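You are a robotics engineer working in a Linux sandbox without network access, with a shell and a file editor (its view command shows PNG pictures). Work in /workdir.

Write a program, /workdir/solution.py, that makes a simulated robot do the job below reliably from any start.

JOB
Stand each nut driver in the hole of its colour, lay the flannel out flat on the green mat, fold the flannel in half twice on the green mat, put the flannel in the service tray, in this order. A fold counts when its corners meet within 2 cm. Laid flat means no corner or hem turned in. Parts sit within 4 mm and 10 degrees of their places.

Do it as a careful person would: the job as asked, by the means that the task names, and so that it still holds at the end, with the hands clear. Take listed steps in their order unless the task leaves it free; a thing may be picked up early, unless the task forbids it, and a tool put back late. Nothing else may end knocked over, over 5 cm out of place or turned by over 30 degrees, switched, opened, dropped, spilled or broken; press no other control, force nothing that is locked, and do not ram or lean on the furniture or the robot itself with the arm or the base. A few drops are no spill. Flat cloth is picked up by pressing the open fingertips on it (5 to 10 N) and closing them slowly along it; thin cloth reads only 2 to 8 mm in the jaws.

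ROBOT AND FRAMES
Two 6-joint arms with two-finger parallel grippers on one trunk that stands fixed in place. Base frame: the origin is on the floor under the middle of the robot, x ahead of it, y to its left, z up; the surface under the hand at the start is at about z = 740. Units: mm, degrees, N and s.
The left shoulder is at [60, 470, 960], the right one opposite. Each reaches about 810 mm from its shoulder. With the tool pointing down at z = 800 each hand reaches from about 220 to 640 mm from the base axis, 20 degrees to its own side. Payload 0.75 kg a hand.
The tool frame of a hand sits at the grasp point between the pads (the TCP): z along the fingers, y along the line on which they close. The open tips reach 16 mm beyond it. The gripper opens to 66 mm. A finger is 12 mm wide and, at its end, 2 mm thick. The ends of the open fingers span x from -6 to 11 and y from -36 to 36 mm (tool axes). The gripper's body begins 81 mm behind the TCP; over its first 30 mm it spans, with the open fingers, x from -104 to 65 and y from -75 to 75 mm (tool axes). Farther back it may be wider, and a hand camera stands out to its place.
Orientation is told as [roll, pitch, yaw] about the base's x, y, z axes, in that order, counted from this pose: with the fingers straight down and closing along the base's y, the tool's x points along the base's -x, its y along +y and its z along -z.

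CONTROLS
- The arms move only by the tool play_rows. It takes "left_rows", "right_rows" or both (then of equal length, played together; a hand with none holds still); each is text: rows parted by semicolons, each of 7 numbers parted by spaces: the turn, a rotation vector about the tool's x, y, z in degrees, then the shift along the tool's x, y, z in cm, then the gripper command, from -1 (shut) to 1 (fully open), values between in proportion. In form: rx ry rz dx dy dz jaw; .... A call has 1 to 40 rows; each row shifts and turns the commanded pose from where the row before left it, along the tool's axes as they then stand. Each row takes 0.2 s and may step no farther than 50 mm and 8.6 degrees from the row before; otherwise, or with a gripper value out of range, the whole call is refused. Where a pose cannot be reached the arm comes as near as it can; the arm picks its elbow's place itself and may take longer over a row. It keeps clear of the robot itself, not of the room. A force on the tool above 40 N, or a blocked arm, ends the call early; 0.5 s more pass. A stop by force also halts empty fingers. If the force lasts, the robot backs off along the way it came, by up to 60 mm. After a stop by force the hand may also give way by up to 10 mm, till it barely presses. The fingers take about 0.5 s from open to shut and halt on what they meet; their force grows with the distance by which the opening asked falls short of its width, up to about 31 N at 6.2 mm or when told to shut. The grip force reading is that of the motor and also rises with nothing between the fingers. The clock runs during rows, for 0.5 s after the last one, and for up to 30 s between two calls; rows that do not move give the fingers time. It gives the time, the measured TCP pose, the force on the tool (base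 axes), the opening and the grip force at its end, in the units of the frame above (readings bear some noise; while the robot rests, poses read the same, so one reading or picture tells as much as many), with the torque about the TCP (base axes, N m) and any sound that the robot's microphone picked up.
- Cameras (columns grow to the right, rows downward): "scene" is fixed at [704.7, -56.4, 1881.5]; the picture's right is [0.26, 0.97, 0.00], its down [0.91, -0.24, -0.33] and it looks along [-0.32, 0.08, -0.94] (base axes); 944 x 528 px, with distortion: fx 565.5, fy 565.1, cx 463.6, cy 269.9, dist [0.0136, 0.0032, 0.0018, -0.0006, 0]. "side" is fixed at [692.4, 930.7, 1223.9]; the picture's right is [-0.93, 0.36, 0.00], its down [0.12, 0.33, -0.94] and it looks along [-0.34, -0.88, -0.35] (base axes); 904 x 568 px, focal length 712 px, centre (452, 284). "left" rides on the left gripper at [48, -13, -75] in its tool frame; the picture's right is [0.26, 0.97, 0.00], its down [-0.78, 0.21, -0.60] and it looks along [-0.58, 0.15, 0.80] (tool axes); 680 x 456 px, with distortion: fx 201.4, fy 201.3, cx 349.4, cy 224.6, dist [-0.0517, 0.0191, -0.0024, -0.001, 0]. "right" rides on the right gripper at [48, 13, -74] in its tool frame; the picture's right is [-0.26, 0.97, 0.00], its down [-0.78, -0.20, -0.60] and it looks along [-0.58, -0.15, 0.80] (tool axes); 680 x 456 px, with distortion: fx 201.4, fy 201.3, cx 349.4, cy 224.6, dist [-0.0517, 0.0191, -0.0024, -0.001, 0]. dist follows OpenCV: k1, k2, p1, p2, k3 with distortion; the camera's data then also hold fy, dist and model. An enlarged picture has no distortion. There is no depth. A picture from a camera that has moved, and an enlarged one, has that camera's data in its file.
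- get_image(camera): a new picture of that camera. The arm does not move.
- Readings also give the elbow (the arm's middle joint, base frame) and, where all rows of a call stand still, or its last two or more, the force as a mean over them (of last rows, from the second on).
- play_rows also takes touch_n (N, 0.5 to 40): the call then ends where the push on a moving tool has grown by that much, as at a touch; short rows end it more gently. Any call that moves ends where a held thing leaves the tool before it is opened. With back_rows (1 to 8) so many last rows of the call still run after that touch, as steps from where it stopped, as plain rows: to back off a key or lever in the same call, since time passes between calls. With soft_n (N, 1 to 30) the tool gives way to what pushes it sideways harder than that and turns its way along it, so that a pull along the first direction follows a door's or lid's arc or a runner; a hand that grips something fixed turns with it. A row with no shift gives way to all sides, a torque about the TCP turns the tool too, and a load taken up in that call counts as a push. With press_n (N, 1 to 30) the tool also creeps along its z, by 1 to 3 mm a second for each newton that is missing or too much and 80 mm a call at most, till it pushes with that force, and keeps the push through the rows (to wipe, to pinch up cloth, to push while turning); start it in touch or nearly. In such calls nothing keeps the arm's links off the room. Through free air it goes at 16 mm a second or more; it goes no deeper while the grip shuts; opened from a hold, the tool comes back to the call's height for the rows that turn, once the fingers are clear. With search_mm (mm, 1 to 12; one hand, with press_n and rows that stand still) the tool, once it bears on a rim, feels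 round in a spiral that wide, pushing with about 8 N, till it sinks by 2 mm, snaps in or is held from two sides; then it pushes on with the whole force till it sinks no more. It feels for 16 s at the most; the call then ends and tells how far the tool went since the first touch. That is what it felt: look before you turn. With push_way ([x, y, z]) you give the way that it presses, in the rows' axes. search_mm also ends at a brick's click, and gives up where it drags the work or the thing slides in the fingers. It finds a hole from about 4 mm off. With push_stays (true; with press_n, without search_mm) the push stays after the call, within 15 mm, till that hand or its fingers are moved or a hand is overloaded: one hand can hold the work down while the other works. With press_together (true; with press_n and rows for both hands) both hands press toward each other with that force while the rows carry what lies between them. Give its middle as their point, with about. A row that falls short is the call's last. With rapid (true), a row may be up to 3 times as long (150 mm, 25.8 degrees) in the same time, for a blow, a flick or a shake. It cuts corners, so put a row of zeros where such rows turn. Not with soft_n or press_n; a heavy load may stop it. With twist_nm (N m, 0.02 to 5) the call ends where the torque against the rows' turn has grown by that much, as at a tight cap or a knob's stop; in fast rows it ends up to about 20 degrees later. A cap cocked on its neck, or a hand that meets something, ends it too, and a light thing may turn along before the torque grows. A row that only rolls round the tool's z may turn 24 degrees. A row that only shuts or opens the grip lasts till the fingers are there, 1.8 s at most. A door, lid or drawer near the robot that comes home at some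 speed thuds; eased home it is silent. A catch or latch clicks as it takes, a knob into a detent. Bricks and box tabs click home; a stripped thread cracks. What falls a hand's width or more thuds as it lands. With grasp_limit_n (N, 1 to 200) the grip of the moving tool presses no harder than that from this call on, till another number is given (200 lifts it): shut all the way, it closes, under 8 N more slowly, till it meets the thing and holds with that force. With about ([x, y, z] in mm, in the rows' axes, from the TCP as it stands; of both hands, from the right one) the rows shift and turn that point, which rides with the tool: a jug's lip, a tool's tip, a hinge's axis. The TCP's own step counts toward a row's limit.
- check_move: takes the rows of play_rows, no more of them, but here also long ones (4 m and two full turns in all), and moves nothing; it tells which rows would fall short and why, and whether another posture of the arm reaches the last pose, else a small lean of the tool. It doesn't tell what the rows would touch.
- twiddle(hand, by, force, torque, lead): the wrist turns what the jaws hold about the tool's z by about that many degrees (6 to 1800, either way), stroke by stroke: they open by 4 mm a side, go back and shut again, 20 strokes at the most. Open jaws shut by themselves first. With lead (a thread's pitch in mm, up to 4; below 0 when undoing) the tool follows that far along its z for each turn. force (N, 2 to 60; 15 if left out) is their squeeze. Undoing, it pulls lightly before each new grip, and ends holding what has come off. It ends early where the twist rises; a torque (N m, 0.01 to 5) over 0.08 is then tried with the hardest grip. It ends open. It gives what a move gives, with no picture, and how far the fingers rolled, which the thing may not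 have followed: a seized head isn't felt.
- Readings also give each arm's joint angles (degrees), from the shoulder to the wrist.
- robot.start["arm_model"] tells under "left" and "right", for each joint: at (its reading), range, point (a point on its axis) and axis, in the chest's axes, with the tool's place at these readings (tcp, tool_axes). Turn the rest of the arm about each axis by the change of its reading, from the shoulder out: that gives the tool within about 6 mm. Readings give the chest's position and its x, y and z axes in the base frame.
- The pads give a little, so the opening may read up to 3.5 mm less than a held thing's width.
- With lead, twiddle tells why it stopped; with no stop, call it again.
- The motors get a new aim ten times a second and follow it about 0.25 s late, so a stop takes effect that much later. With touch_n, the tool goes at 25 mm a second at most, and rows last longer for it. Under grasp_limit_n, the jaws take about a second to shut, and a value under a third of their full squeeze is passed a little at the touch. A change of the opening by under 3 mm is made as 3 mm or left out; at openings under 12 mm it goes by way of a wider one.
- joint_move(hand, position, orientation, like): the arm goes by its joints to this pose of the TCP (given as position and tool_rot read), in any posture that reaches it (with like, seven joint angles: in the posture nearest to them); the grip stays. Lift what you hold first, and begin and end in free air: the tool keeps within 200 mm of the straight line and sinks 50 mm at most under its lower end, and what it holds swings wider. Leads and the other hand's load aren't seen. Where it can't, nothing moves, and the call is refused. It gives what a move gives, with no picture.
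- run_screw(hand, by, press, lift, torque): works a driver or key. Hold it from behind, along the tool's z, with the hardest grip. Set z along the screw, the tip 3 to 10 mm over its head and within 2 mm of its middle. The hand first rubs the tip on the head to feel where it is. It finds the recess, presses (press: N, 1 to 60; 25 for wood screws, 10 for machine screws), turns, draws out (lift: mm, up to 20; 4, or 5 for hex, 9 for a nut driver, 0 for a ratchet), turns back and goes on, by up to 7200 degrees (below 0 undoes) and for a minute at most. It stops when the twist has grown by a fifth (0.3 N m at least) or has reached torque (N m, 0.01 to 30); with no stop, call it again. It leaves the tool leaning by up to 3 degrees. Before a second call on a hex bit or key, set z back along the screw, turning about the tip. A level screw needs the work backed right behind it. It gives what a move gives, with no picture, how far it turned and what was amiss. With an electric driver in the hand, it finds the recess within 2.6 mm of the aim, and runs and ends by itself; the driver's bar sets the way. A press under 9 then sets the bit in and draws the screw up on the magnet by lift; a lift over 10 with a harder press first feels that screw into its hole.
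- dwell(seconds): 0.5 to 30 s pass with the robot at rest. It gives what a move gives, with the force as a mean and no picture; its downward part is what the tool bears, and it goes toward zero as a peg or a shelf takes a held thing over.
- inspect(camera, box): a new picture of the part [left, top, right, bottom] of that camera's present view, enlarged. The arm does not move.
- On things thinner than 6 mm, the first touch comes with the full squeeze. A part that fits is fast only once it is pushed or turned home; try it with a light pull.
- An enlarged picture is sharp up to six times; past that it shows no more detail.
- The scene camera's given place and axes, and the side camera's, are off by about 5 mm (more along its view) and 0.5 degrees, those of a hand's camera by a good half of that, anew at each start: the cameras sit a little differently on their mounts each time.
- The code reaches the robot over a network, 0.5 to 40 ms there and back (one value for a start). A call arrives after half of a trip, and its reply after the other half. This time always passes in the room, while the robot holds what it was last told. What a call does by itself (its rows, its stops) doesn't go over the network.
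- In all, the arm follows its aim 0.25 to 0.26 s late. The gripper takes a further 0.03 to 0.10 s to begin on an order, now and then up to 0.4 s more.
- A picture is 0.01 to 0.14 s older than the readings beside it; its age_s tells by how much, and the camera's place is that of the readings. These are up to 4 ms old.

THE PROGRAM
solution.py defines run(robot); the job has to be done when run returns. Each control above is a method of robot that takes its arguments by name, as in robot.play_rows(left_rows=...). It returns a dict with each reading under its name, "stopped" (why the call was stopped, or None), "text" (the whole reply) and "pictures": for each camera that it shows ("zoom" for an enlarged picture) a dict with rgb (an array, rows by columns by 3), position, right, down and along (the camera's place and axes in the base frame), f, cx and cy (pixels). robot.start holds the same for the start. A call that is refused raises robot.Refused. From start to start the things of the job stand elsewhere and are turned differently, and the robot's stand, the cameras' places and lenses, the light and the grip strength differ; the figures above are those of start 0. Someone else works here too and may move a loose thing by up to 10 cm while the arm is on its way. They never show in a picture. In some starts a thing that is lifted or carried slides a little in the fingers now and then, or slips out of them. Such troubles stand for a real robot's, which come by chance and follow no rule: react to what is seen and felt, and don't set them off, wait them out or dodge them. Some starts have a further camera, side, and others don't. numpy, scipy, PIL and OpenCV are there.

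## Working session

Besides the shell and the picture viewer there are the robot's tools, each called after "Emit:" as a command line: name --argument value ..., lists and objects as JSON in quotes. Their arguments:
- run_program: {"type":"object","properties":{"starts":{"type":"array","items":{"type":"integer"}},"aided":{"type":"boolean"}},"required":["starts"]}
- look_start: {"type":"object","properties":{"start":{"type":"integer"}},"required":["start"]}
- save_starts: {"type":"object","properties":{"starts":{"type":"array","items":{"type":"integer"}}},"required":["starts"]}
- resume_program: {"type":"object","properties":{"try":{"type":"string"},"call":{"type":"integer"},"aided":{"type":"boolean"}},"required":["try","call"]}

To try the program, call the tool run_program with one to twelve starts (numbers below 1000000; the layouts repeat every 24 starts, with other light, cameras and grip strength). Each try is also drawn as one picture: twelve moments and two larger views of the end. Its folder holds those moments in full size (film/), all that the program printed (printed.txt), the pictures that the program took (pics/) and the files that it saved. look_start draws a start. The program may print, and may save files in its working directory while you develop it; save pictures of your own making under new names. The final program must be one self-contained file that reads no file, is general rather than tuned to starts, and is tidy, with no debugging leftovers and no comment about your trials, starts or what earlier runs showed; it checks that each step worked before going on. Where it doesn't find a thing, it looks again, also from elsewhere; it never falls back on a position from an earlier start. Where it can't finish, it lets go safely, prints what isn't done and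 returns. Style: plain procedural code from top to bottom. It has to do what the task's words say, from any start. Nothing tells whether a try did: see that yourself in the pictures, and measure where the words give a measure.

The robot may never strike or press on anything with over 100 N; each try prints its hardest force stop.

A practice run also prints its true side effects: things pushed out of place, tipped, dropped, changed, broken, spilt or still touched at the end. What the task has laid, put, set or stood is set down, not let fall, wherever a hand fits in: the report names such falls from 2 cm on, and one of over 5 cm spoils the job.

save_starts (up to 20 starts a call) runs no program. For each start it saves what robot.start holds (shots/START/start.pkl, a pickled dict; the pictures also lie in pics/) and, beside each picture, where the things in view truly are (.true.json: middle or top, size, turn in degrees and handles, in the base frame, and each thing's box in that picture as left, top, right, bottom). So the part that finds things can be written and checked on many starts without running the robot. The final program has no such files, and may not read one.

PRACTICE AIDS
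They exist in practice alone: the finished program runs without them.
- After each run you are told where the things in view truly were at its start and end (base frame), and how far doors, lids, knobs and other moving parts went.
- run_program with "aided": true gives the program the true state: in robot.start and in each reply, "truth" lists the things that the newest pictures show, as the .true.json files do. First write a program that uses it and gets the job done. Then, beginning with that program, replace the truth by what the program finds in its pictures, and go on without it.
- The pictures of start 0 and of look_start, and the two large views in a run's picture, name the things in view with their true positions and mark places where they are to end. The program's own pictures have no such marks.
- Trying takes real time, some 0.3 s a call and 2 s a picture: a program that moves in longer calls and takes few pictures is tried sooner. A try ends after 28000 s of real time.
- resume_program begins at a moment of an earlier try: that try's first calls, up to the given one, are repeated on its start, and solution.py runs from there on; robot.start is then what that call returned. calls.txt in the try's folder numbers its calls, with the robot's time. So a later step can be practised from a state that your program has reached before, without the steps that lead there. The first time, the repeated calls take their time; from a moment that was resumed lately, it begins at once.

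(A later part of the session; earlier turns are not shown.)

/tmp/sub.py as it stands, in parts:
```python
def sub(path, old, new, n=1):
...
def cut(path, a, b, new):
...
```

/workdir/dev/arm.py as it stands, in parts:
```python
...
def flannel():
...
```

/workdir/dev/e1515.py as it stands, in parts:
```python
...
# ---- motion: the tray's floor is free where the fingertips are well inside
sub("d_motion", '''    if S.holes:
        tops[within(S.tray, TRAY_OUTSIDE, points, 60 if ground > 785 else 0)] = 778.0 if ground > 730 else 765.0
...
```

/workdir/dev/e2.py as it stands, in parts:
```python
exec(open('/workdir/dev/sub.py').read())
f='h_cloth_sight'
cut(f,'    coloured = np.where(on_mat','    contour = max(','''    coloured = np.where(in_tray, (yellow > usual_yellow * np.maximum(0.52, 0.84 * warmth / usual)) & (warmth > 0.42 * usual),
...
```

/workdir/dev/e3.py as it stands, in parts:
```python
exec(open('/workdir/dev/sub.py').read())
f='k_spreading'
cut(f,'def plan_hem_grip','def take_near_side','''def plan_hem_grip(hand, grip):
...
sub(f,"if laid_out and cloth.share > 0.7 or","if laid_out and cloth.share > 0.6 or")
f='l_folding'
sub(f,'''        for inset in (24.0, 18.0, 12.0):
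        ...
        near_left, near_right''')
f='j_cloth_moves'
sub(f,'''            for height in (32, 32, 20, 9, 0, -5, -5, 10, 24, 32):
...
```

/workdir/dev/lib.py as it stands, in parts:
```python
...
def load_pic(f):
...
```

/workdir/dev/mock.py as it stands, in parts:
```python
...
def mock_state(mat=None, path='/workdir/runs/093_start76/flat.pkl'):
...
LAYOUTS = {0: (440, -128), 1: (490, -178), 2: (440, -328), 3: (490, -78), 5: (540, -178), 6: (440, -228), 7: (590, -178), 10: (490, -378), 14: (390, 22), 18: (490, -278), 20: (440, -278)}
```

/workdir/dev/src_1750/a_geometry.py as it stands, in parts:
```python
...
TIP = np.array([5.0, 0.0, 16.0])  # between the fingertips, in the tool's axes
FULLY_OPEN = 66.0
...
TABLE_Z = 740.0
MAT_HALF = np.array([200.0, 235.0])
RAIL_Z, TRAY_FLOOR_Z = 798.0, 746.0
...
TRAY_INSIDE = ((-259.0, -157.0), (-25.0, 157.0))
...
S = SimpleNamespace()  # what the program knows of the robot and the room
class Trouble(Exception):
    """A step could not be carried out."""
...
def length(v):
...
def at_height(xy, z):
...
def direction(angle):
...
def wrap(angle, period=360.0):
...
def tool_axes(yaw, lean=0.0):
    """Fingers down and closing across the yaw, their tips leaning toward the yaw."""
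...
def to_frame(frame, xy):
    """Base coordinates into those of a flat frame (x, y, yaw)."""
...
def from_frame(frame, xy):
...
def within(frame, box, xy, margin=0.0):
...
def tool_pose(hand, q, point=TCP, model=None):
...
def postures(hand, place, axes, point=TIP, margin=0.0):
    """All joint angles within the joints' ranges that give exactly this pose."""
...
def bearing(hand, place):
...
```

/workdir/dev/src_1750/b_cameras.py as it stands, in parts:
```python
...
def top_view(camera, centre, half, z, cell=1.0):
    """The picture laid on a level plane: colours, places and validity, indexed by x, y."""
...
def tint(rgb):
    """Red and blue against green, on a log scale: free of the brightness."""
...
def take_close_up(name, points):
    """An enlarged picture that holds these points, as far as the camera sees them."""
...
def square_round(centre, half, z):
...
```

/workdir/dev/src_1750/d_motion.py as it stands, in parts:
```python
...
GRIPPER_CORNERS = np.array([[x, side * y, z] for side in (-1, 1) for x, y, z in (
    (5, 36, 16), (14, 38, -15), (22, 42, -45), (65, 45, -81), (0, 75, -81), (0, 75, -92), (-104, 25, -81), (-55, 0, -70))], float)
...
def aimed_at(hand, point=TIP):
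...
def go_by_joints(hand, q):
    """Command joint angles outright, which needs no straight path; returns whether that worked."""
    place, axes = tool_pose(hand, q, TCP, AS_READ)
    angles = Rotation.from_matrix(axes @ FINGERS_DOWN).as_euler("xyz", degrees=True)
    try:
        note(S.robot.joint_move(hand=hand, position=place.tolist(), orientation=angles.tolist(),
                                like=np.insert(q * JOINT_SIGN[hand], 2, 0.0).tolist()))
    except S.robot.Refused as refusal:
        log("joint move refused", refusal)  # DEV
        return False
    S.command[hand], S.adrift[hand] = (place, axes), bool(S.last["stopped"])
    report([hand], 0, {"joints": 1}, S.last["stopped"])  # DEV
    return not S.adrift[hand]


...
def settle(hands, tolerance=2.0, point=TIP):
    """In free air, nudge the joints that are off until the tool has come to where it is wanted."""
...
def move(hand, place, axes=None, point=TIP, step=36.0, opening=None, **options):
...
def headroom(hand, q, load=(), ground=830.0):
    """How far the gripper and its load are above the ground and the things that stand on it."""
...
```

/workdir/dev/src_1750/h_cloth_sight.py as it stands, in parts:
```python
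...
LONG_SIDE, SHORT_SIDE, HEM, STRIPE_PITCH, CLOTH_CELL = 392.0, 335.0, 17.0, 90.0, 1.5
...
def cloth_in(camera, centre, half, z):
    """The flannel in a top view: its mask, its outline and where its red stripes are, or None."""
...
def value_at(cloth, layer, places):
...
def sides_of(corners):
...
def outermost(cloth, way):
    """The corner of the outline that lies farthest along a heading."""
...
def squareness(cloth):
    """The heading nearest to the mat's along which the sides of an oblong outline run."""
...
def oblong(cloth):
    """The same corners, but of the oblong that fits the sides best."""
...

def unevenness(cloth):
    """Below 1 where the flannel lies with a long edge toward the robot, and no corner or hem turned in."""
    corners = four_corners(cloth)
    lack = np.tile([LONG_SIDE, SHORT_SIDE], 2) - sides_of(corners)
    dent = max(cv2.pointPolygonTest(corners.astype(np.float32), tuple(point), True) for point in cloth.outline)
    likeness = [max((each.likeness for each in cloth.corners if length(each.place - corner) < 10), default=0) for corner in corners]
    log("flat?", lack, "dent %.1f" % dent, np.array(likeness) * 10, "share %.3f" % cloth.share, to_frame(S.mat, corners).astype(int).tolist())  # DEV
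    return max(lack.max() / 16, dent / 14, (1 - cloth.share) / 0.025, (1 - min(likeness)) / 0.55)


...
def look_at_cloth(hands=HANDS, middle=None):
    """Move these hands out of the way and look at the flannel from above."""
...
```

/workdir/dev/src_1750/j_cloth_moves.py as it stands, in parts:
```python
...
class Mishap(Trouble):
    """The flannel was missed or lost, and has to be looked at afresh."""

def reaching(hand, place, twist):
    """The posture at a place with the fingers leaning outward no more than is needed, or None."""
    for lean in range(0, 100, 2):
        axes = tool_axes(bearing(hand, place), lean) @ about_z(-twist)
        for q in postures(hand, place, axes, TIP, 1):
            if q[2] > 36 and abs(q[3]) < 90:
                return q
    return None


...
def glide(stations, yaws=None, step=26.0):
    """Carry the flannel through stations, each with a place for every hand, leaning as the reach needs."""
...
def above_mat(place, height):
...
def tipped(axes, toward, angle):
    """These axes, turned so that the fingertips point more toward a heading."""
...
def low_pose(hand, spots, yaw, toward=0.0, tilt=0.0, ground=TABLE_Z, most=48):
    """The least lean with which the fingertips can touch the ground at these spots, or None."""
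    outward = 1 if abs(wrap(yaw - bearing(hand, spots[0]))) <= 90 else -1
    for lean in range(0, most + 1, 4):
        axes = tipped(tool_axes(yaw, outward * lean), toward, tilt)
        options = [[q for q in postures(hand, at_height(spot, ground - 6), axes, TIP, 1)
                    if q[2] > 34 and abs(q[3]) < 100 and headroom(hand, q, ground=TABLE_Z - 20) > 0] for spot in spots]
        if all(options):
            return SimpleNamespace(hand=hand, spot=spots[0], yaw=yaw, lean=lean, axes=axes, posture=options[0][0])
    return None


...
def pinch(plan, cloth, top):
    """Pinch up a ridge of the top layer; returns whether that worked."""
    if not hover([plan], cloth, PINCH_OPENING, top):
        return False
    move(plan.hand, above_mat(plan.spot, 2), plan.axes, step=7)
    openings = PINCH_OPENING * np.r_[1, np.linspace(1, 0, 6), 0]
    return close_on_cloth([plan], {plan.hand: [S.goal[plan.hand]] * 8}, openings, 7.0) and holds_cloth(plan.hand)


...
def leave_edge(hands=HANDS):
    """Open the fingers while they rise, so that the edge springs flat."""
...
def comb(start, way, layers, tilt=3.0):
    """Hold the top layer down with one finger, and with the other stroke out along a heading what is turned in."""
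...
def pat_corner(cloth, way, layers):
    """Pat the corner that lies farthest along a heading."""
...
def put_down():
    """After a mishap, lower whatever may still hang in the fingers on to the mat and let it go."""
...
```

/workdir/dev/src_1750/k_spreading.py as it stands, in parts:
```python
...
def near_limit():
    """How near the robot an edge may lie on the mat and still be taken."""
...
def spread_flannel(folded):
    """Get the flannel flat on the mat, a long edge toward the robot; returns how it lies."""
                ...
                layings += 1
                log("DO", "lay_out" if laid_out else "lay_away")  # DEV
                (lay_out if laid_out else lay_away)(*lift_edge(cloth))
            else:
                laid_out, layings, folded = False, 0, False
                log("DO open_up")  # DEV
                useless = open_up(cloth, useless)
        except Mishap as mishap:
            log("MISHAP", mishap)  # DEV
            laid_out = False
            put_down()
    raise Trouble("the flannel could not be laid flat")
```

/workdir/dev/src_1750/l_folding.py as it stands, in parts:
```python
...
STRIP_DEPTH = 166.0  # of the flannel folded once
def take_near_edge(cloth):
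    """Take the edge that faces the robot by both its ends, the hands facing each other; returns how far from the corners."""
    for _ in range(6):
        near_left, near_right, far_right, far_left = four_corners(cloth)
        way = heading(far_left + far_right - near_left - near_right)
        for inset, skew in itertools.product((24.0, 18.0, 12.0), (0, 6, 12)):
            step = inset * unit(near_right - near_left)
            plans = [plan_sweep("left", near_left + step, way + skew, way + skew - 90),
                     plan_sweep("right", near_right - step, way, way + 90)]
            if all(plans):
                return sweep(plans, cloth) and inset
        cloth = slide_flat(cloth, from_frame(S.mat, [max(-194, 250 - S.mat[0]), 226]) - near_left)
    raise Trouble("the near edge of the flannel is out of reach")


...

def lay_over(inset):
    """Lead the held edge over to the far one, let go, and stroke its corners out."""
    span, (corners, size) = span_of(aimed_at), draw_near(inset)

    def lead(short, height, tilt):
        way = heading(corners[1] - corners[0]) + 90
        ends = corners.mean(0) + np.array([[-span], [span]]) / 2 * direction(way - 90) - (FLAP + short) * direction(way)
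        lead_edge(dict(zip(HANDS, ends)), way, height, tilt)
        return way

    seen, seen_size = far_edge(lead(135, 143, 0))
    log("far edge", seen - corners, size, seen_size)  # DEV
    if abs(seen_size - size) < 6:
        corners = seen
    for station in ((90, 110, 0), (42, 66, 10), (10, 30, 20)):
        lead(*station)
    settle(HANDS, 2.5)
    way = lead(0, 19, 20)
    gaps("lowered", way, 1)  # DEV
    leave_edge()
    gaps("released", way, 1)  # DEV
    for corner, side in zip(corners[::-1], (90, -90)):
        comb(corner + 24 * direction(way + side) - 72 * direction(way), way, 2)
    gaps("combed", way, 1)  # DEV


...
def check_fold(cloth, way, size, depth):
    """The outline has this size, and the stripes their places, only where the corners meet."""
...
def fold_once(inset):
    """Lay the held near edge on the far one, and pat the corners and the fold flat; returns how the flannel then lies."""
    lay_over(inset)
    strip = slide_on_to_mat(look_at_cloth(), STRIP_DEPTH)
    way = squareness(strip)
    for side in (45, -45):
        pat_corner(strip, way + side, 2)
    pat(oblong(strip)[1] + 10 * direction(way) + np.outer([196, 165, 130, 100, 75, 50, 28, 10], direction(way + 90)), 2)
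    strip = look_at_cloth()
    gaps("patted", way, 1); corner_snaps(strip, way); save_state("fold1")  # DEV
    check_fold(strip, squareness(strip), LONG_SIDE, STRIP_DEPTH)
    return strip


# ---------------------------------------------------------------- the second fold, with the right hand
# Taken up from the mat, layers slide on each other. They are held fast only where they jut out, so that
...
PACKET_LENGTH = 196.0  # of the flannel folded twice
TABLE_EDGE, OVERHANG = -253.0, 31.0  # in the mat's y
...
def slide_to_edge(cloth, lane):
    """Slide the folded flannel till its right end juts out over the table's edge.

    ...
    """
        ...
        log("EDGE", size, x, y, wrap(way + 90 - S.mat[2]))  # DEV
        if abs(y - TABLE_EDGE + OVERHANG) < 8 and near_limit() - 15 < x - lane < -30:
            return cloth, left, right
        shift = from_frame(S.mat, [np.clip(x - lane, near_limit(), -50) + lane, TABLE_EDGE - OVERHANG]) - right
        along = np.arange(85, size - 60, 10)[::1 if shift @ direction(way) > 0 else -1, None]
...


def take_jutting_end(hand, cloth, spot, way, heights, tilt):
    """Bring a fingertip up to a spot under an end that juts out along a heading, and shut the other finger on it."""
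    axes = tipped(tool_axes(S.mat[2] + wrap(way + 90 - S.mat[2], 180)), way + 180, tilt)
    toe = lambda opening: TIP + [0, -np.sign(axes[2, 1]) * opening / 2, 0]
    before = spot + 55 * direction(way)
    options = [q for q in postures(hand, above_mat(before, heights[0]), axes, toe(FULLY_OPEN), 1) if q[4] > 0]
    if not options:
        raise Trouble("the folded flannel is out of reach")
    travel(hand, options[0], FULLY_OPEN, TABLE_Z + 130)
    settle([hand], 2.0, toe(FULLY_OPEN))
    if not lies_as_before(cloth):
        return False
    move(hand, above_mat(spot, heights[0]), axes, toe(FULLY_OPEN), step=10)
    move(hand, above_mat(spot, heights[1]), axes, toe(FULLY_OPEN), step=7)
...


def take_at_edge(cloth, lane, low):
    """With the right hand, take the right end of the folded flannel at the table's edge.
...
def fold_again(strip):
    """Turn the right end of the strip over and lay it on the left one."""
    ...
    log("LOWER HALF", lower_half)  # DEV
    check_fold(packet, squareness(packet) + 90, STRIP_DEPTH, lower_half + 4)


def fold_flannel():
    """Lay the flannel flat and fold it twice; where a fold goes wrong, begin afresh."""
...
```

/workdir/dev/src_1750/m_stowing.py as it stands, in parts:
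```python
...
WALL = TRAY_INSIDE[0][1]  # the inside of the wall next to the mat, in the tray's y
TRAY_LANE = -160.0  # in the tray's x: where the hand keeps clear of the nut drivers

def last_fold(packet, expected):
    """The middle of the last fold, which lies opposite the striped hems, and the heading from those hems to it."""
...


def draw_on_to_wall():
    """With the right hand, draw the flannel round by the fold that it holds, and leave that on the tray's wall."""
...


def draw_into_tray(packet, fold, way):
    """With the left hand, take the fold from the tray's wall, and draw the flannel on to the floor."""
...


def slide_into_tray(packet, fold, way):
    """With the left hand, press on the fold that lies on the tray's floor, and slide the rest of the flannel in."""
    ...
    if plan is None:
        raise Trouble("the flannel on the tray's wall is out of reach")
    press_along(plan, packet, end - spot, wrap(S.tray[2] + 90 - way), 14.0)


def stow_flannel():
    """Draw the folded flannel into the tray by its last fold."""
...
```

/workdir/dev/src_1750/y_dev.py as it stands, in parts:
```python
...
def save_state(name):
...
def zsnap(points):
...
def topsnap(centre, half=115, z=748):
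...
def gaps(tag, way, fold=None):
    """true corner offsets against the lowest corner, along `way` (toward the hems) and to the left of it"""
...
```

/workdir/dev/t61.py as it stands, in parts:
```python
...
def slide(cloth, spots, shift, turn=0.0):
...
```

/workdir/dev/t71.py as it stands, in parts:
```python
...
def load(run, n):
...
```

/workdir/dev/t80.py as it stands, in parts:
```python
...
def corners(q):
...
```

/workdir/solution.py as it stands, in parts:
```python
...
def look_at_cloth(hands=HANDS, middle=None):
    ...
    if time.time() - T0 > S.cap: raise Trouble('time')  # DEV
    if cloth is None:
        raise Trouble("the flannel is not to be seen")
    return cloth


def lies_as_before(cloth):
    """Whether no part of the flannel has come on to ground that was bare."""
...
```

```bash
cd /workdir; cp -r src dev/src_1830; cat > /tmp/e1.py <<'E'
exec(open('/workdir/dev/sub.py').read())
# --- edge grip reach
sub('l_folding','''    axes = tipped(tool_axes(S.mat[2] + wrap(way + 90 - S.mat[2], 180)), way + 180, tilt)
    toe = lambda opening: TIP + [0, -np.sign(axes[2, 1]) * opening / 2, 0]
    before = spot + 55 * direction(way)
    options = [q for q in postures(hand, above_mat(before, heights[0]), axes, toe(FULLY_OPEN), 1) if q[4] > 0]
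    if not options:
        raise Trouble("the folded flannel is out of reach")
''','''    toe = lambda opening: TIP + [0, -np.sign(axes[2, 1]) * opening / 2, 0]
    before = spot + 55 * direction(way)
    for less in (0, 4, 8, 12):
        axes = tipped(tool_axes(S.mat[2] + wrap(way + 90 - S.mat[2], 180)), way + 180, tilt - less)
        options = [q for q in postures(hand, above_mat(before, heights[0]), axes, toe(FULLY_OPEN), 1) if q[4] > 0]
        if options:
            break
    else:
        return False
''')
sub('l_folding','''near_limit() - 15 < x - lane < -30:''','''-15 < x - lane - near_limit() < 45:''')
sub('l_folding','''[np.clip(x - lane, near_limit(), -50) + lane, TABLE_EDGE - OVERHANG]''','''[near_limit() + lane + np.clip(x - lane - near_limit(), 0, 20), TABLE_EDGE - OVERHANG]''')
sub('l_folding','''lower_half + 4)''','''lower_half + 7)''')
# --- creases
sub('h_cloth_sight','''def unevenness(cloth):''','''def creased(cloth, way):
    """Whether a close look at the corner that lies farthest along a heading shows an edge well inside the outline."""
    centre = outermost(cloth, way) - 25 * direction(way)
    view, places, _ = top_view(take_close_up("scene", square_round(centre, 60, TABLE_Z)), centre, 50, TABLE_Z + 3, 0.6)
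    depth, redness = value_at(cloth, cloth.depth, places), tint(view)[..., 0]
    plain = (depth > 3) & ~ndimage.binary_dilation(redness > np.median(redness[depth > 3]) + 0.2, iterations=5)
    slope = ndimage.gaussian_gradient_magnitude(np.log(view[..., 0] + view[..., 1] + 20), 1.3)
    edges = ndimage.label(plain & (slope > max(0.009, 4.5 * np.median(slope[plain]))))[0]
    deep = (edges > 0) & (np.bincount(edges.ravel())[edges] > 22) & (depth > 16)
    log("CREASED", deep.sum())  # DEV
    return deep.sum() > 70


def unevenness(cloth):''')
sub('l_folding','''    for corner, side in zip(corners[::-1], (90, -90)):
        comb(corner + 24 * direction(way + side) - 72 * direction(way), way, 2)
    gaps("combed", way, 1)  # DEV
''','''    for corner, side in zip(corners, (45, -45)):
        comb_corner(corner, way, side, 72)
    gaps("combed", way, 1)  # DEV
''')
sub('l_folding','''def lay_over(inset):''','''def comb_corner(corner, way, side, back):
    """Stroke the top layer out along a heading, toward the corner on one side of it."""
    comb(corner - 24 * direction(way + 2 * side) - back * direction(way), way, 2)


def lay_over(inset):''')
sub('l_folding','''    way = squareness(strip)
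    for side in (45, -45):
        pat_corner(strip, way + side, 2)
''','''    way = squareness(strip)
    for side in [side for side in (45, -45) if creased(strip, way + side)]:
        for back in (88, 66):
            comb_corner(outermost(strip, way + side), way, side, back)
    for side in (45, -45):
        pat_corner(strip, way + side, 2)
''')
sub('l_folding','''    check_fold(strip, squareness(strip), LONG_SIDE, STRIP_DEPTH)
    return strip
''','''    check_fold(strip, squareness(strip), LONG_SIDE, STRIP_DEPTH)
    if any(creased(strip, way + side) for side in (45, -45)):
        raise Mishap("a hem is turned in at the first fold")
    return strip
''')
E
python3 /tmp/e1.py; cat dev/sub.py; cat > dev/t85.py <<'E'
exec(open('/workdir/dev/lib.py').read())
import re
res=[]
def log(*a): res.append(a[1]) if a[0]=='CREASED' else None
# packets: close-up after "GAPS2 patted" and the whole picture before it
for f in sorted(glob.glob('/workdir/runs/10[3-6]_start*/log.txt')):
    L=open(f,errors='ignore').read().split('\n'); d=os.path.dirname(f)
    for i,l in enumerate(L):
        if l.startswith('GAPS2 patted'):
            t=[x for x in L[i+1:i+4] if x.startswith('TOP')]
            if not t: continue
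            n=int(t[0].split()[1]); whole=load_pic(glob.glob(d+'/c%03d_*.pkl'%(n-1))[0]); cloth=cloth_in(whole.camera,S.mat[:2],MAT_HALF+130,TABLE_Z+3)
            cam=load_pic(glob.glob(d+'/c%03d_*.pkl'%n)[0]).camera; take_close_up=lambda *a: cam; res.clear()
            w=squareness(cloth)+90; creased(cloth,w+45); creased(cloth,w-45); print(d[-12:],l[13:],[int(r) for r in res])
items=pickle.load(open('/workdir/dev/corner_items.pkl','rb')); out=[]
for k,(p,c,gap) in enumerate(items):
    n=int(os.path.basename(p)[1:4]); d=os.path.dirname(p)
    whole=load_pic(glob.glob(d+'/c%03d_*.pkl'%(n-1-k%2))[0]); cloth=cloth_in(whole.camera,S.mat[:2],MAT_HALF+130,TABLE_Z+3)
    cam=load_pic(p).camera; take_close_up=lambda *a: cam; res.clear(); creased(cloth,squareness(cloth)+(45,-45)[k%2]); out.append((int(length(np.array(gap,float))),int(res[0])))
print([o for o in sorted(out)[::-1] if o[0]>20 or o[1]])
E
python3 dev/t85.py
```

```text
def sub(path, old, new, n=1):
    path = "/workdir/src/" + path + ".py" if "/" not in path else path
    s = open(path).read()
    assert s.count(old) >= 1, (path, old)
    assert n is None or s.count(old) == n, (path, old, s.count(old))
    open(path, "w").write(s.replace(old, new))
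def cut(path, a, b, new):
    path = "/workdir/src/" + path + ".py"
    s = open(path).read(); i = s.index(a); j = s.index(b, i) if b else len(s)
    open(path, "w").write(s[:i] + new + s[j:])
105_start101 [11, -1, 6] [18, -2, 0] [1, -1, 2] 3d 18 xy 18 [0, 0]
105_start103 [-2, 0, 11] [-15, 4, 0] [-17, 1, 1] 3d 18 xy 17 [0, 0]
105_start107 [36, 5, 2] [35, 0, 0] [3, 2, 1] 3d 37 xy 36 [0, 0]
105_start108 [2, 3, 13] [16, 4, 1] [2, 0, 2] 3d 18 xy 16 [0, 0]
105_start109 [7, -5, 13] [13, -4, 0] [-4, -3, 1] 3d 17 xy 17 [0, 0]
105_start110 [-3, 1, 2] [-25, -2, 0] [-22, -5, 1] 3d 25 xy 25 [0, 0]
105_start111 [-2, -3, 3] [5, 3, 4] [-6, 3, 2] 3d 11 xy 11 [0, 0]
105_start114 [-18, -4, 1] [-21, -2, 0] [-11, 4, 11] 3d 21 xy 21 [0, 0]
105_start114 [-5, -3, 5] [5, -1, 4] [3, -2, 2] 3d 10 xy 10 [0, 0]
105_start116 [-12, -6, 6] [-2, -2, 3] [-4, 1, 2] 3d 15 xy 13 [0, 0]
106_start120 [-2, -2, 1] [4, -1, 2] [-4, -4, 7] 3d 10 xy 9 [0, 0]
106_start121 [4, -1, 2] [0, 3, 3] [-2, 1, 8] 3d 9 xy 6 [0, 0]
106_start122 [217, 81, 12] [214, 71, 6] [220, 67, 6] 3d 231 xy 231 [183, 691]
106_start123 [-2, -2, 6] [8, 1, 6] [-1, -2, 1] 3d 11 xy 10 [0, 0]
106_start125 [-5, 5, 6] [0, -2, 3] [1, -5, 1] 3d 13 xy 12 [0, 0]
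106_start127 [-172, -108, 0] [-40, -27, 5] [-33, -28, 6] 3d 203 xy 203 [392, 0]
106_start127 [2, 2, 1] [-7, 1, 4] [-4, 3, 11] 3d 12 xy 9 [0, 66]
106_start128 [7, 55, 8] [-4, 50, 3] [-164, -48, 9] 3d 199 xy 199 [113, 923]
106_start128 [5, 0, 2] [1, 0, 6] [-1, 0, 12] 3d 12 xy 6 [0, 0]
106_start130 [2, -4, 11] [12, -3, 0] [-1, -3, 1] 3d 15 xy 13 [0, 0]
106_start134 [-1, -13, 1] [5, -11, 4] [1, -12, 6] 3d 13 xy 13 [0, 0]
106_start140 [-2, -5, 6] [11, -2, 5] [-2, -2, 1] 3d 14 xy 13 [0, 0]
106_start140 [0, 0, 6] [11, 0, 4] [2, 1, 1] 3d 12 xy 11 [0, 0]
106_start141 [-8, 2, 12] [4, 3, 3] [3, 4, 1] 3d 16 xy 12 [0, 0]
[(62, 251), (59, 225), (52, 67), (44, 0), (44, 0), (35, 0), (34, 619), (33, 0), (32, 462), (30, 640), (29, 0), (26, 367), (21, 0), (17, 39), (16, 134)]
```

```bash
cd /workdir; cat > /tmp/e2.py <<'E'
exec(open('/workdir/dev/sub.py').read())
sub('l_folding','''zip(corners, (45, -45)):
        comb_corner''','''zip(corners[::-1], (-45, 45)):
        comb_corner''')
cut('m_stowing','def draw_on_to_wall','def draw_into_tray','''def over_wall(yaw):
    """The place farthest over the tray's wall to which the right hand can bring the flannel."""
    for y, height in np.linspace([WALL + 50, 50], [WALL - 28, 85], 27):
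        for lane in TRAY_LANE + np.array([5, 0, -5]):
            end = above_mat(from_frame(S.tray, [lane, y]), height)
            q = reaching("right", end, yaw - bearing("right", end))
            if q is not None and headroom("right", q, ground=TABLE_Z - 20) > 0:
                return end
    raise Trouble("the tray is out of reach")


def draw_on_to_wall():
    """With the right hand, draw the flannel round by the fold that it holds, and leave that on the tray's wall."""
    start, end = to_frame(S.mat, aimed_at("right")[0]), over_wall(S.mat[2] + 180)
    move("right", above_mat(from_frame(S.mat, start + [0, 25]), 55), tool_axes(S.mat[2]), step=10)
    for x, y, turn in ((50, 25, 30), (100, 55, 65), (125, 115, 105), (115, 200, 150), (85, 300, 180)):
        glide([{"right": above_mat(from_frame(S.mat, start + [x, y]), 55)}], {"right": S.mat[2] + turn}, 18)
    log("wall end", to_frame(S.tray, end), end[2] - TABLE_Z)  # DEV
    lane = to_frame(S.tray, end)[0]
    glide([{"right": above_mat(from_frame(S.tray, [lane, WALL - back]), 58)} for back in (140, 40)] + [{"right": end}], step=18)
    settle(["right"], 4.0)
    gaps("wall", S.mat[2] - 90); zsnap(square_round(end, 130, TABLE_Z + 10))  # DEV
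    leave_edge(["right"])


''')
sub('m_stowing','''        raise Trouble("the flannel on the tray's wall is out of reach")''','''        raise Mishap("the flannel on the tray's wall is out of reach")''')
cut('m_stowing','def stow_flannel',None,'''def bring_into_tray():
    """Draw the folded flannel into the tray by its last fold, and check that it is still folded."""
    middle, way = S.mat[:2], S.mat[2] - 90
    for _ in range(9):
        packet = look_at_cloth(middle=middle)
        fold, way = last_fold(packet, way)
        inside, turn = to_frame(S.tray, fold)[1] - WALL, wrap(S.mat[2] - 90 - way)
        log("PACKET", sides_of(oblong(packet))[:2], "fold at", to_frame(S.mat, fold), "way %.0f inside %.0f" % (way, inside)); save_state("packet%d" % S.count); gaps("look", way + 180)  # DEV
        if within(S.tray, TRAY_INSIDE, packet.outline, 3).all():
            topsnap(packet.middle, 130); zsnap(square_round(packet.middle, 130, TABLE_Z))  # DEV
            return check_fold(packet, way + 180, STRIP_DEPTH, PACKET_LENGTH)
        if not 0.185 < packet.share < 0.31:
            raise Mishap("the flannel has come out of its folds")
        try:
            if inside > 46:
                slide_into_tray(packet, fold, way)
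            elif inside > 14:
                draw_into_tray(packet, fold, way)
            elif abs(turn) > 20:
                turn = np.clip(turn, -120, 120)
                slide(packet, [packet.middle], from_frame(S.mat, [near_limit() + 120, -60]) - packet.middle, turn)
                way += turn
            else:
                take_at_edge(packet, STRIP_DEPTH / 2, -32)
                middle, way = by_the_tray(), way + 180
                draw_on_to_wall()
        except Mishap as mishap:
            tell_of(mishap)
            leave_edge()
    raise Mishap("the folded flannel could not be brought into the tray")


def fetch_back():
    """With the left hand, put the flannel back on the mat if it lies in the tray."""
    for _ in range(5):
        cloth = look_at_cloth(middle=by_the_tray())
        spots = cloth.origin + CLOTH_CELL * np.argwhere(cloth.depth > 26)
        spots = spots[within(S.tray, TRAY_INSIDE, spots, -36)]
        if not len(spots):
            return
        spot = spots[np.argmin(length(spots - cloth.middle))]
        plan = low_pose("left", [spot], bearing("left", spot), ground=TRAY_FLOOR_Z)
        if plan and pinch(plan, cloth, 45.0):
            glide([{"left": above_mat(from_frame(S.tray, [TRAY_LANE, WALL]), 300)}])
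        put_down()


def stow_flannel():
    """Put the folded flannel in the tray; where that spoils its folds, fold it afresh."""
    for attempt in range(4):
        if attempt:
            fetch_back()
            fold_flannel(True)
        try:
            return bring_into_tray()
        except Mishap as mishap:
            tell_of(mishap)
    raise Trouble("the flannel did not keep its folds")
''')
sub('m_stowing','''def last_fold(''','''def by_the_tray():
    return from_frame(S.mat, [0, 200])


def last_fold(''')
sub('j_cloth_moves','''def reaching(''','''def tell_of(mishap):
    log("MISHAP", sys._getframe(1).f_code.co_name, mishap)  # DEV
    print("At %.0f s: %s; trying again." % (S.last["t"], mishap))


def reaching(''')
sub('j_cloth_moves','''lean=lean, axes=axes, posture=options[0][0])''','''lean=lean, axes=axes, ground=ground, posture=options[0][0])''')
sub('j_cloth_moves','''    move(plan.hand, above_mat(plan.spot, 2), plan.axes, step=7)''','''    move(plan.hand, at_height(plan.spot, plan.ground + 2), plan.axes, step=7)''')
sub('k_spreading','''            log("MISHAP", mishap)  # DEV
''','''            tell_of(mishap)
''')
cut('l_folding','def fold_flannel',None,'''def fold_flannel(folded=False):
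    """Lay the flannel flat and fold it twice; where a fold goes wrong, begin afresh."""
    for _ in range(12):
        cloth = spread_flannel(folded)
        save_state("flat")  # DEV
        try:
            inset = take_near_edge(cloth)
            folded = bool(inset)
            if inset:
                return fold_again(fold_once(inset))
        except Mishap as mishap:
            tell_of(mishap)
            put_down()
    raise Trouble("the folds did not meet")
''')
sub('l_folding','''    raise Trouble("the near edge of the flannel is out of reach")''','''    raise Mishap("the near edge of the flannel is out of reach")''')
E
python3 /tmp/e2.py; sed -n 1,60p src/a_geometry.py; grep -n "def within" -A8 src/a_geometry.py; python3 dev/t61.py 0 10 14 7 3
```

```text
"""Stand six nut drivers in their holes, then spread, fold and stow a flannel.

Units are mm, degrees and N in the robot's base frame. A pose is a pair (position, axes).
"""
import itertools
import re
import time, pickle  # DEV
from types import SimpleNamespace

import cv2
import numpy as np
from scipy import ndimage
from scipy.optimize import least_squares
from scipy.spatial import ConvexHull
from scipy.spatial.transform import Rotation

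HANDS = ("left", "right")
UP = np.array([0.0, 0.0, 1.0])
FINGERS_DOWN = np.diag([-1.0, 1.0, -1.0])

# The arms.
SHOULDER = {"left": np.array([60.0, 470.0, 960.0]), "right": np.array([60.0, -470.0, 960.0])}
JOINT_SIGN = {"left": np.array([-1, 1, 1, -1, 1, -1]), "right": np.ones(6)}
JOINT_LOW = np.array([-170.0, -100.0, 22.0, -171.0, -101.0, -171.0])
JOINT_HIGH = np.array([170.0, 68.6, 172.0, 171.0, 122.0, 171.0])
UPPER_ARM, FOREARM, WRIST = np.array([59.5, 0.0, 300.0]), 300.0, 199.75
TIP = np.array([5.0, 0.0, 16.0])  # between the fingertips, in the tool's axes
FULLY_OPEN = 66.0

# The workplace. The tray's x runs from its near wall to its rail, from the row of holes.
TABLE_Z = 740.0
MAT_HALF = np.array([200.0, 235.0])
RAIL_Z, TRAY_FLOOR_Z = 798.0, 746.0
TRAY_OUTSIDE = ((-267.0, -165.0), (25.0, 165.0))
TRAY_INSIDE = ((-259.0, -157.0), (-25.0, 157.0))
HOLE_PITCH, RING_RADIUS = 52.0, 16.0

S = SimpleNamespace()  # what the program knows of the robot and the room


class Trouble(Exception):
    """A step could not be carried out."""


# ---------------------------------------------------------------- geometry

def unit(v):
    v = np.asarray(v, float)
    return v / (np.linalg.norm(v, axis=-1, keepdims=True) + 1e-12)


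def length(v):
    return np.linalg.norm(v, axis=-1)


def at_height(xy, z):
    xy = np.asarray(xy, float)[..., :2]
    return np.concatenate([xy, np.full(xy.shape[:-1] + (1,), float(z))], -1)


109:def within(frame, box, xy, margin=0.0):
110-    local = to_frame(frame, xy)
111-    return np.all((local > np.subtract(box[0], margin)) & (local < np.add(box[1], margin)), -1)
112-
113-
114-# ---------------------------------------------------------------- kinematics
115-# An arm's model holds six offsets of its joints, the shift of its base and the base's tilt.
116-# Without one, the fitted model is meant; AS_READ gives the pose that the robot reports.
117-
layout 0
   wanted -30 side 173 inset 24
   over 2 ('r', 0)   over 2 ('l', 0)   over 4 ('l', 0)   over 4 ('r', 0)   over 8 ('r', 0)   over 2 ('r', 0)   over 4 ('l', 12)   wall [-155. -107.] 92.00007067231115
   !! right travel park jump 5 q3 23 room 208 [ -1.2 -32.1 128.8   1.9  81.5   0.4]
   rows s 252.6
layout 10
   wanted -74 side 197 inset 24
   over 2 ('r', 0)   over 2 ('r', 0)   over 4 ('r', 8)   !! right pat pat_corner jump 5 q3 84 room -7 [35.9 37.2 84.   1.7 47.3  0.8]
   over 4 ('r', 0)   over 8 ('r', 0)   over 2 ('r', 0)   over 4 ('r', 0)   wall [-155. -107.] 91.99986770201338
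   rows s 243.8
layout 14
   wanted 6 side 185 inset 24
   over 2 ('r', 0)   over 2 ('l', 0)   over 4 ('l', 0)   over 4 ('r', 0)   over 8 ('r', 0)   !! right travel park jump 7 q3 22 room 221 [ -1.2 -32.1 128.8   1.6  81.5  -0. ]
   over 2 ('l', 0)   over 4 ('l', 0)   wall [-165. -173.] 121.6154987620672
   !! left move take_jutting_end jump 2 q3 136 room -6 [ -3.5  29.  136.  -87.3  59.3  80. ]
   !! left take_jutting_end draw_into_tray jump 2 q3 136 room -8 [  0.8  29.9 136.2 -83.8  60.3  80.9]
   !! left carry lead_edge jump 4 q3 136 room -30 [ 11.   18.9 135.8 -62.7  54.   66.9]
   !! left carry lead_edge jump 3 q3 131 room -29 [ 24.7  16.5 131.3 -42.7  54.5  60.9]
   rows s 251.4
layout 7
   wanted -30 side 185 inset 24
   over 2 ('r', 0)   over 2 ('l', 28)   over 4 ('l', 28)   over 4 ('r', 0)   over 8 ('r', 0)   over 2 ('r', 4)   over 4 ('r', 16)   wall [-155. -107.] 92.00013201637296
   rows s 232.8
layout 3
   wanted -30 side 173 inset 24
   over 2 ('r', 0)   over 2 ('l', 0)   over 4 ('l', 0)   over 4 ('r', 0)   over 8 ('r', 0)   over 2 ('r', 0)   !! right travel park jump 7 q3 20 room 206 [ -1.2 -32.1 128.8   1.9  80.8   0.4]
   over 4 ('l', 12)   wall [-160. -128.] 101.42323411174107
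   rows s 241.7
```

```bash
cd /workdir; cat > dev/t86.py <<'E'
exec(open('/workdir/dev/mock.py').read())
mock_state(LAYOUTS[14])
for q in ([11,18.9,135.8,-62.7,54,66.9],[24.7,16.5,131.3,-42.7,54.5,60.9],[0.8,29.9,136.2,-83.8,60.3,80.9]):
    p,a=tool_pose('left',np.array(q)); c=p+GRIPPER_CORNERS@a.T
    print(to_frame(S.tray,p), p, headroom('left',np.array(q),ground=640)); print(np.c_[to_frame(S.tray,c),c[:,2]][np.argsort(-c[:,0])[:3]].round().tolist(), c[np.argsort(c[:,0])[:2]].round().tolist())
E
python3 dev/t86.py
```

```text
[-142.7  -54.7] [342.6 378.  812.8] -30.69272812383406
[[-41.0, 21.0, 857.0], [-42.0, -15.0, 892.0], [-90.0, -5.0, 865.0]] [[274.0, 403.0, 899.0], [276.0, 467.0, 836.0]]
[-144.    45.7] [341.6 478.4 813.1] 139.47635019366862
[[-43.0, 113.0, 870.0], [-43.0, 72.0, 898.0], [-92.0, 86.0, 873.0]] [[273.0, 486.0, 903.0], [274.0, 561.0, 852.0]]
[-150.7 -133.6] [334.3 299.1 795.7] -8.493524299056276
[[-48.0, -51.0, 820.0], [-49.0, -78.0, 862.0], [-97.0, -74.0, 834.0]] [[267.0, 344.0, 875.0], [269.0, 392.0, 798.0]]
```

```bash
cd /workdir; cat > /tmp/e3.py <<'E'
exec(open('/workdir/dev/sub.py').read())
sub('a_geometry','import time, pickle  # DEV','import time, pickle, sys  # DEV')
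sub('a_geometry','''S = SimpleNamespace()''','''PATIENCE = 2600.0  # seconds on the robot's clock after which the program gives up

S = SimpleNamespace()''')
sub('h_cloth_sight','''    if cloth is None:
        raise Trouble("the flannel is not to be seen")
    return cloth
''','''    if cloth is None:
        raise Trouble("the flannel is not to be seen")
    if S.last["t"] > PATIENCE:
        raise Trouble("too many attempts have failed")
    return cloth
''')
E
python3 /tmp/e3.py; python3 dev/build.py final; python3 - <<'E'
import ast,re,collections
s=open('/workdir/solution.py').read(); t=ast.parse(s)
names=[n.name for n in t.body if isinstance(n,(ast.FunctionDef,ast.ClassDef))]
for n in t.body:
    if isinstance(n,ast.Assign):
        for x in ast.walk(n.targets[0]):
            if isinstance(x,ast.Name): names.append(x.id)
    if isinstance(n,(ast.Import,ast.ImportFrom)): names+= [a.asname or a.name for a in n.names]
loads=collections.Counter(x.id for x in ast.walk(t) if isinstance(x,ast.Name) and isinstance(x.ctx,ast.Load))
print('unused',[n for n in names if not loads[n]]); print('dups',[n for n,c in collections.Counter(names).items() if c>1])
import builtins
stores={x.id for x in ast.walk(t) if isinstance(x,ast.Name) and not isinstance(x.ctx,ast.Load)}|{a.arg for x in ast.walk(t) if isinstance(x,ast.arguments) for a in x.args+x.kwonlyargs+[v for v in (x.vararg,x.kwarg) if v]}|{x.name for x in ast.walk(t) if isinstance(x,(ast.FunctionDef,ast.ExceptHandler))}
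print('undefined',[n for n in loads if n not in names and n not in stores and not hasattr(builtins,n)])
for f in t.body:
    if isinstance(f,ast.FunctionDef):
        st={x.id for x in ast.walk(f) if isinstance(x,ast.Name) and isinstance(x.ctx,ast.Store)}|{a.arg for a in f.args.args}|{x.name for x in ast.walk(f) if isinstance(x,ast.ExceptHandler) and x.name}
        ld={x.id for x in ast.walk(f) if isinstance(x,ast.Name) and isinstance(x.ctx,ast.Load)}
        if st-ld-{'_'}: print(f.name,'unused local',st-ld-{'_'})
sa=collections.Counter((x.attr,type(x.ctx).__name__) for x in ast.walk(t) if isinstance(x,ast.Attribute) and isinstance(x.value,ast.Name) and x.value.id=='S')
print('S never read',[a for a,c in sa if c=='Store' and not sa[a,'Load']],'never set',[a for a,c in sa if c=='Load' and not sa[a,'Store']])
print(collections.Counter((len(l)-1)//10*10 for l in s.split('\n') if len(l)>120))
E
sed -n '/^# -* *the nut drivers/,$p' src/f_drivers.py | head -0; cat src/e_survey.py src/g_standing.py | grep -v "# DEV$"
```

```text
2638 lines
unused []
dups []
undefined []
go_by_joints unused local {'refusal'}
handle_guesses unused local {'places'}
S never read [] never set []
Counter({120: 43, 130: 11})
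# ---------------------------------------------------------------- getting to know the workplace

# Where a hand looks from: distance, turn of the arm, height, turn of the tool, lean.
MAT_VIEWS = ((330, -14, 900, 45, 0), (500, -8, 960, -50, 20), (420, 4, 890, -65, 0),
             (560, 6, 900, 55, 15), (300, 14, 980, -20, 0), (450, 14, 930, 75, 0))
RAIL_VIEWS = ((-110, -70, 930, 25, 5), (-70, 0, 900, -10, 15), (-110, 70, 930, -35, 5))


def add_view(views, name):
    picture = S.robot.get_image(camera=name)["pictures"][name]
    views.append(SimpleNamespace(name=name, picture=picture, reading=S.reading.get(name), rings={}))


def look_from(views, hand, place, yaw, lean):
    """Take a calibration picture from this place or, if it is too far, from nearer by."""
    home = SHOULDER[hand][:2]
    for share in (1.0, 0.92, 0.84, 0.76):
        xy = np.clip(home + share * (place[:2] - home), [250, -620], [900, 480])
        options = [q for q in postures(hand, at_height(xy, place[2]), tool_axes(yaw, lean), margin=3) if q[2] > 36]
        if options:
            travel(hand, max(options, key=lambda q: q[4]), floor=880)
            settle([hand], 8.0)
            add_view(views, hand)
            return


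def survey():
    """Find the mat and the holes, and calibrate arms and cameras on them."""
    everywhere = square_round(np.array([480.0, 0.0]), 300, TABLE_Z)
    for hand in HANDS:
        anchor(hand)
    park(HANDS, everywhere)
    for _ in range(3):
        camera = take_picture("scene")
        S.mat = find_mat(camera)
        rings = np.array([ring[0] for ring in find_rings(camera, [550, 0], (400, 750))])
        if S.mat is not None and in_one_row(rings).sum() >= 3:
            break
        park(HANDS, everywhere + [-100, 0, 0])
    else:
        raise Trouble("the mat or the tray is not to be seen")
    S.tray = tray_frame(rings[in_one_row(rings)])
    first_sight = S.mat
    for attempt in range(3):
        views, S.mat = [], first_sight
        forget_calibration()
        park(HANDS, mat_corners())
        add_view(views, "scene")
        for hand in HANDS:
            middle = np.clip(bearing(hand, S.mat), -52, 52)
            for reach, turn, z, yaw, lean in MAT_VIEWS:
                place = SHOULDER[hand][:2] + (reach - 25 * attempt) * direction(middle + turn)
                look_from(views, hand, at_height(place, z + 25 * attempt), middle + turn + yaw, lean)
            for x, y, z, yaw, lean in RAIL_VIEWS if distance_from(hand, S.tray) < 850 else ():
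                place = from_frame(S.tray, [x - 25 * attempt, y])
                look_from(views, hand, at_height(place, z), S.tray[2] + yaw, lean)
            park([hand], everywhere)
        if calibrate(views):
            S.tray = tray_frame(np.array(list(S.holes.values())))
            return
    raise Trouble("the holes were not found, or the cameras could not be calibrated")


def look_for_drivers():
    """Look from above for all drivers that don't stand yet."""
    park(HANDS, tray_corners(60))
    camera = take_close_up("scene", tray_corners(30))
    S.lying = {colour: find_driver(camera, colour, from_frame(S.tray, [-130, 0]), 190)
               for colour in COLOURS if colour not in S.standing}


def search_driver(colour):
    """Look for a lying driver in the tray and round it, from above and then with the hands."""
    look_for_drivers()
    driver = S.lying[colour]
    for x, y in ((0, 0), (0, -1), (1, 0), (0, 1), (1, -1), (1, 1)):
        centre = from_frame(S.tray, [-130 + 220 * x, 220 * y])
        driver = driver or find_driver(take_close_up("scene", square_round(centre, 220, TABLE_Z)), colour, centre, 150)
    for x, y in ((-170, 0), (-170, -90), (-170, 90), (-80, 0), (-80, -90), (-80, 90), (-130, -230), (80, 0)):
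        centre = from_frame(S.tray, [x, y])
        hand = min(HANDS, key=lambda hand: distance_from(hand, centre))
        options = postures(hand, at_height(centre, 900), tool_axes(bearing(hand, centre), -5), margin=2)
        if options and not driver:
            park([other_hand(hand)], mat_corners())
            travel(hand, max(options, key=lambda q: q[4]), FULLY_OPEN)
            driver = find_driver(take_picture(hand), colour, centre, 110)
    return driver


def draw_clear(driver):
    """With the shut fingertips on its handle, draw a driver that no hand can grip away from the rail."""
    back = at_height(-direction(S.tray[2]), 0)
    top = driver.middle - 5 * back + 5 * UP
    options = ((hand, q) for hand in sorted(HANDS, key=lambda hand: distance_from(hand, top)) for lean in (30, 40, 20)
               for q in postures(hand, top, tool_axes(S.tray[2], lean), TIP, 1) if elbow_room(hand, q) > -4 and q[4] > 0)
    hand, q = next(options, (None, None))
    if hand and within(S.tray, ((-120, -157), (-25, 157)), top):
        park([other_hand(hand)], mat_corners())
        travel(hand, line(hand, q, top + 40 * UP + 20 * back)[-1], 0.0)
        move(hand, top + 16 * UP, step=10)
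        settle([hand], 2.0)
        move(hand, top, step=5)
        move(hand, top + 70 * back, step=8)
        move(hand, top + 80 * back + 60 * UP, step=15)


def pick_up_driver(colour):
    """Grip a driver by its handle and lift it; returns the grip, or None."""
    driver = S.lying.get(colour)
    for _ in range(6):
        driver = driver or search_driver(colour)
        if not driver:
            return None
        grip = plan_grip(driver, colour)
        if not grip:
            draw_clear(driver)
            driver = None
            continue
        hand, axes = grip.hand, tool_axes(driver.heading + grip.roll, grip.lean)
        park([other_hand(hand)], mat_corners())
        above = grip_place(driver) + 65 * UP + at_height(20 * unit(axes[:2, 0]), 0)
        travel(hand, line(hand, grip.posture, above, point=grip.point)[-1], FULLY_OPEN, 835)
        camera = take_picture(hand)
        expected, driver = driver, find_driver(camera, colour, driver.middle, 40)
        if driver and length(driver.middle - expected.middle) < 12 and abs(wrap(driver.heading - expected.heading)) < 10:
            break
    else:
        return None
    S.lying[colour] = None
    place, axes = grip_place(driver) + side_step(expected, colour), tool_axes(driver.heading + grip.roll, grip.lean)
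    move(hand, place + 28 * UP, axes, grip.point, 12, 38.0)
    settle([hand], 2.0, grip.point)
    move(hand, place, axes, grip.point, 5, touch_n=14)
    if now_at(hand, grip.point)[0][2] < place[2] + 7:
        set_opening([hand], 0.0, 1)
        set_opening([hand], 0.0, 2)
    place, axes = now_at(hand, TCP)
    grip.way = axes.T @ at_height(direction(driver.heading), 0)
    grip.tip = axes.T @ (driver.middle - place) + (DRIVER_LENGTH - HANDLE_LENGTH / 2) * grip.way
    grip.way[1] = grip.tip[1] = 0.0
    if not holds_driver(hand):
        set_opening([hand], 38.0)
    move(hand, aimed_at(hand)[0] + 50 * UP, step=15)
    anchor(hand)
    return grip if holds_driver(hand) else None


def holds_driver(hand):
    return 16 < width(hand) < 27


def carry_driver(grip, end):
    """Swing a held driver to a posture; returns whether it is there and still held."""
    load = [grip.tip, grip.tip - DRIVER_LENGTH * grip.way]
    for _ in range(3):
        stopped = follow({grip.hand: swing(grip.hand, S.goal[grip.hand], end, load, 12, 30)})
        if not stopped or not holds_driver(grip.hand):
            break
        move(grip.hand, aimed_at(grip.hand)[0] + 30 * UP, step=15)
        anchor(grip.hand)
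    return not stopped and holds_driver(grip.hand)


def lay_driver(colour, grip):
    """Set a held driver down in the tray, to be gripped afresh."""
    hand, low = grip.hand, laying_posture(grip, free_slot(colour))
    low = grip.posture if low is None else low
    place, axes = tool_pose(hand, low, grip.point)
    if carry_driver(grip, line(hand, low, place + 55 * UP, point=grip.point)[-1]):
        move(hand, place + 25 * UP, axes, grip.point, 10)
        move(hand, place + 2 * UP, axes, grip.point, 5, touch_n=14)
    set_opening([hand], 38.0)
    move(hand, aimed_at(hand)[0] + 50 * UP, step=15)


def lower_onto(hand, place, axes, tip):
    """Come down to a place with every joint from the same side each time, so that misses repeat."""
    high = line(hand, S.goal[hand], place + 11 * UP, axes, tip, 12)
    end = solve_near(hand, place, axes, high[-1], tip)
    back = high[-1] - end
    back = np.where(back < -0.05, -1, 1) * np.maximum(np.abs(back), 0.35)
    return follow({hand: high + [end + share * back for share in (1, 1, 0.7, 0.4, 0.15, 0)]})


def enter_hole(grip, hole, axes):
    """Bring the socket over a hole by sight and try it; returns whether it went in."""
    hand, aim, tries = grip.hand, hole.copy(), 0
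    for look in range(10):
        lower_onto(hand, at_height(aim, RAIL_Z + 4), axes, grip.tip)
        camera = take_close_up(hand, square_round(hole, 26, RAIL_Z))
        seen = holds_driver(hand) and find_socket(camera, hole)
        if not seen:
            return False
        ray = unit(at_height(seen[1], RAIL_Z) - camera["position"])
        miss = seen[0] - meet_level(camera["position"], ray, now_at(hand, grip.tip)[0][2])[:2]
        if length(miss) > 0.8 + 0.1 * look:
            aim = aim + 0.85 * miss
            if length(aim - hole) > 13:
                return False
            continue
        move(hand, at_height(aim, RAIL_Z - 13), axes, grip.tip, 4)
        height = now_at(hand, grip.tip)[0][2] - RAIL_Z
        if height < -9.5:
            return True
        grip.tip, tries = grip.tip + 0.6 * (height + 1) * grip.way, tries + 1
        if tries == 3:
            break
    return False


def stand_driver(colour, grip):
    """Stand a held driver in its hole and let go; returns whether it was let go in the hole."""
    hand, hole = grip.hand, S.holes[colour]
    plan = plan_standing(hand, hole, grip.tip, grip.way, S.goal[hand])
    if plan is None:
        return False
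    axes, before = tool_pose(hand, plan[1])[1], at_height(hole - 50 * direction(S.tray[2]), RAIL_Z + 35)
    if not carry_driver(grip, line(hand, plan[1], before, axes, grip.tip)[-1]):
        return False
    move(hand, at_height(hole, RAIL_Z + 22), axes, grip.tip, 12)
    if enter_hole(grip, hole, axes):
        move(hand, at_height(aimed_at(hand, grip.tip)[0], RAIL_Z - HOLE_DEPTH + 3), axes, grip.tip, 6)
        tip = now_at(hand, grip.tip)[0]
        if tip[2] < RAIL_Z - HOLE_DEPTH + 14 and length(tip - aimed_at(hand, grip.tip)[0]) < 11:
            set_opening([hand], 40.0)
            move(hand, aimed_at(hand)[0] - 55 * axes[:, 2], step=15)
            S.standing.add(colour)
            return True
    move(hand, at_height(aimed_at(hand, grip.tip)[0], RAIL_Z + 30), axes, grip.tip, 8)
    anchor(hand)
    move(hand, before, axes, grip.tip, 12)
    return False


def stand_drivers():
    look_for_drivers()
    for _ in range(5):
        for colour in COLOURS:
            if colour in S.standing:
                continue
            grip = pick_up_driver(colour)
            if not (grip and grip.stands and stand_driver(colour, grip)):
                if grip and holds_driver(grip.hand):
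                    lay_driver(colour, grip)
                look_for_drivers()
        if len(S.standing) == len(COLOURS):
            return
    raise Trouble("not standing: " + ", ".join(colour for colour in COLOURS if colour not in S.standing))
```

```bash
cd /workdir; grep -n "def handle_guesses" -A22 src/f_drivers.py; python3 - <<'E'
exec(open('/workdir/dev/sub.py').read())
sub('d_motion','''    except S.robot.Refused as refusal:
        log("joint move refused", refusal)  # DEV''','''    except S.robot.Refused:
        log("joint move refused", sys.exc_info()[1])  # DEV''')
E
```

```text
29:def handle_guesses(camera, colour, centre, half, z):
30-    """Where a bar of a handle's size and colour stands out: a list of (score, place, heading)."""
31-    view, places, _ = top_view(camera, centre, half + 50, z, 2.0)
32-    look, size, guesses = appearance(view), view.shape[:2], []
33-    for angle in np.arange(0.0, 180.0, 10.0):
34-        turn = cv2.getRotationMatrix2D(((size[0] - 1) / 2,) * 2, -angle, 1.0)
35-        level = cv2.warpAffine(look, turn, size, borderMode=cv2.BORDER_REPLICATE)
36-        strip, patch = cv2.blur(level, (1, 27)), cv2.blur(level, (9, 3))
37-        facets = [np.roll(strip, 4 * side, 1) for side in (1, -1)]
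38-        flanks = [np.roll(strip, 9 * side, 1) for side in (1, -1)]
39-        contrasts = [length(facet - flank) for facet, flank in zip(facets, flanks)]
40-        contrasts += [1.5 * length(np.roll(patch, 16 * end, 0) - np.roll(patch, 23 * end, 0)) for end in (1, -1)]
41-        score = (np.min(contrasts, 0) + 0.2 * np.mean(contrasts, 0)) * looks_like(sum(facets) / 2, sum(flanks) / 2, colour)
42-        for _ in range(4):
43-            i, j = np.unravel_index(score.argmax(), size)
44-            offset = about_z(angle)[:2, :2] @ (2.0 * np.array([i, j]) - size[0] + 1)
45-            guesses.append((score[i, j], centre[:2] + offset, angle))
46-            score[max(i - 20, 0):i + 21, max(j - 8, 0):j + 9] = 0
47-    kept = []
48-    for guess in sorted(guesses, key=lambda guess: -guess[0]):
49-        if guess[0] > 0.1 and all(length(guess[1] - other[1]) > 25 for other in kept):
50-            kept.append(guess)
51-    return kept
```

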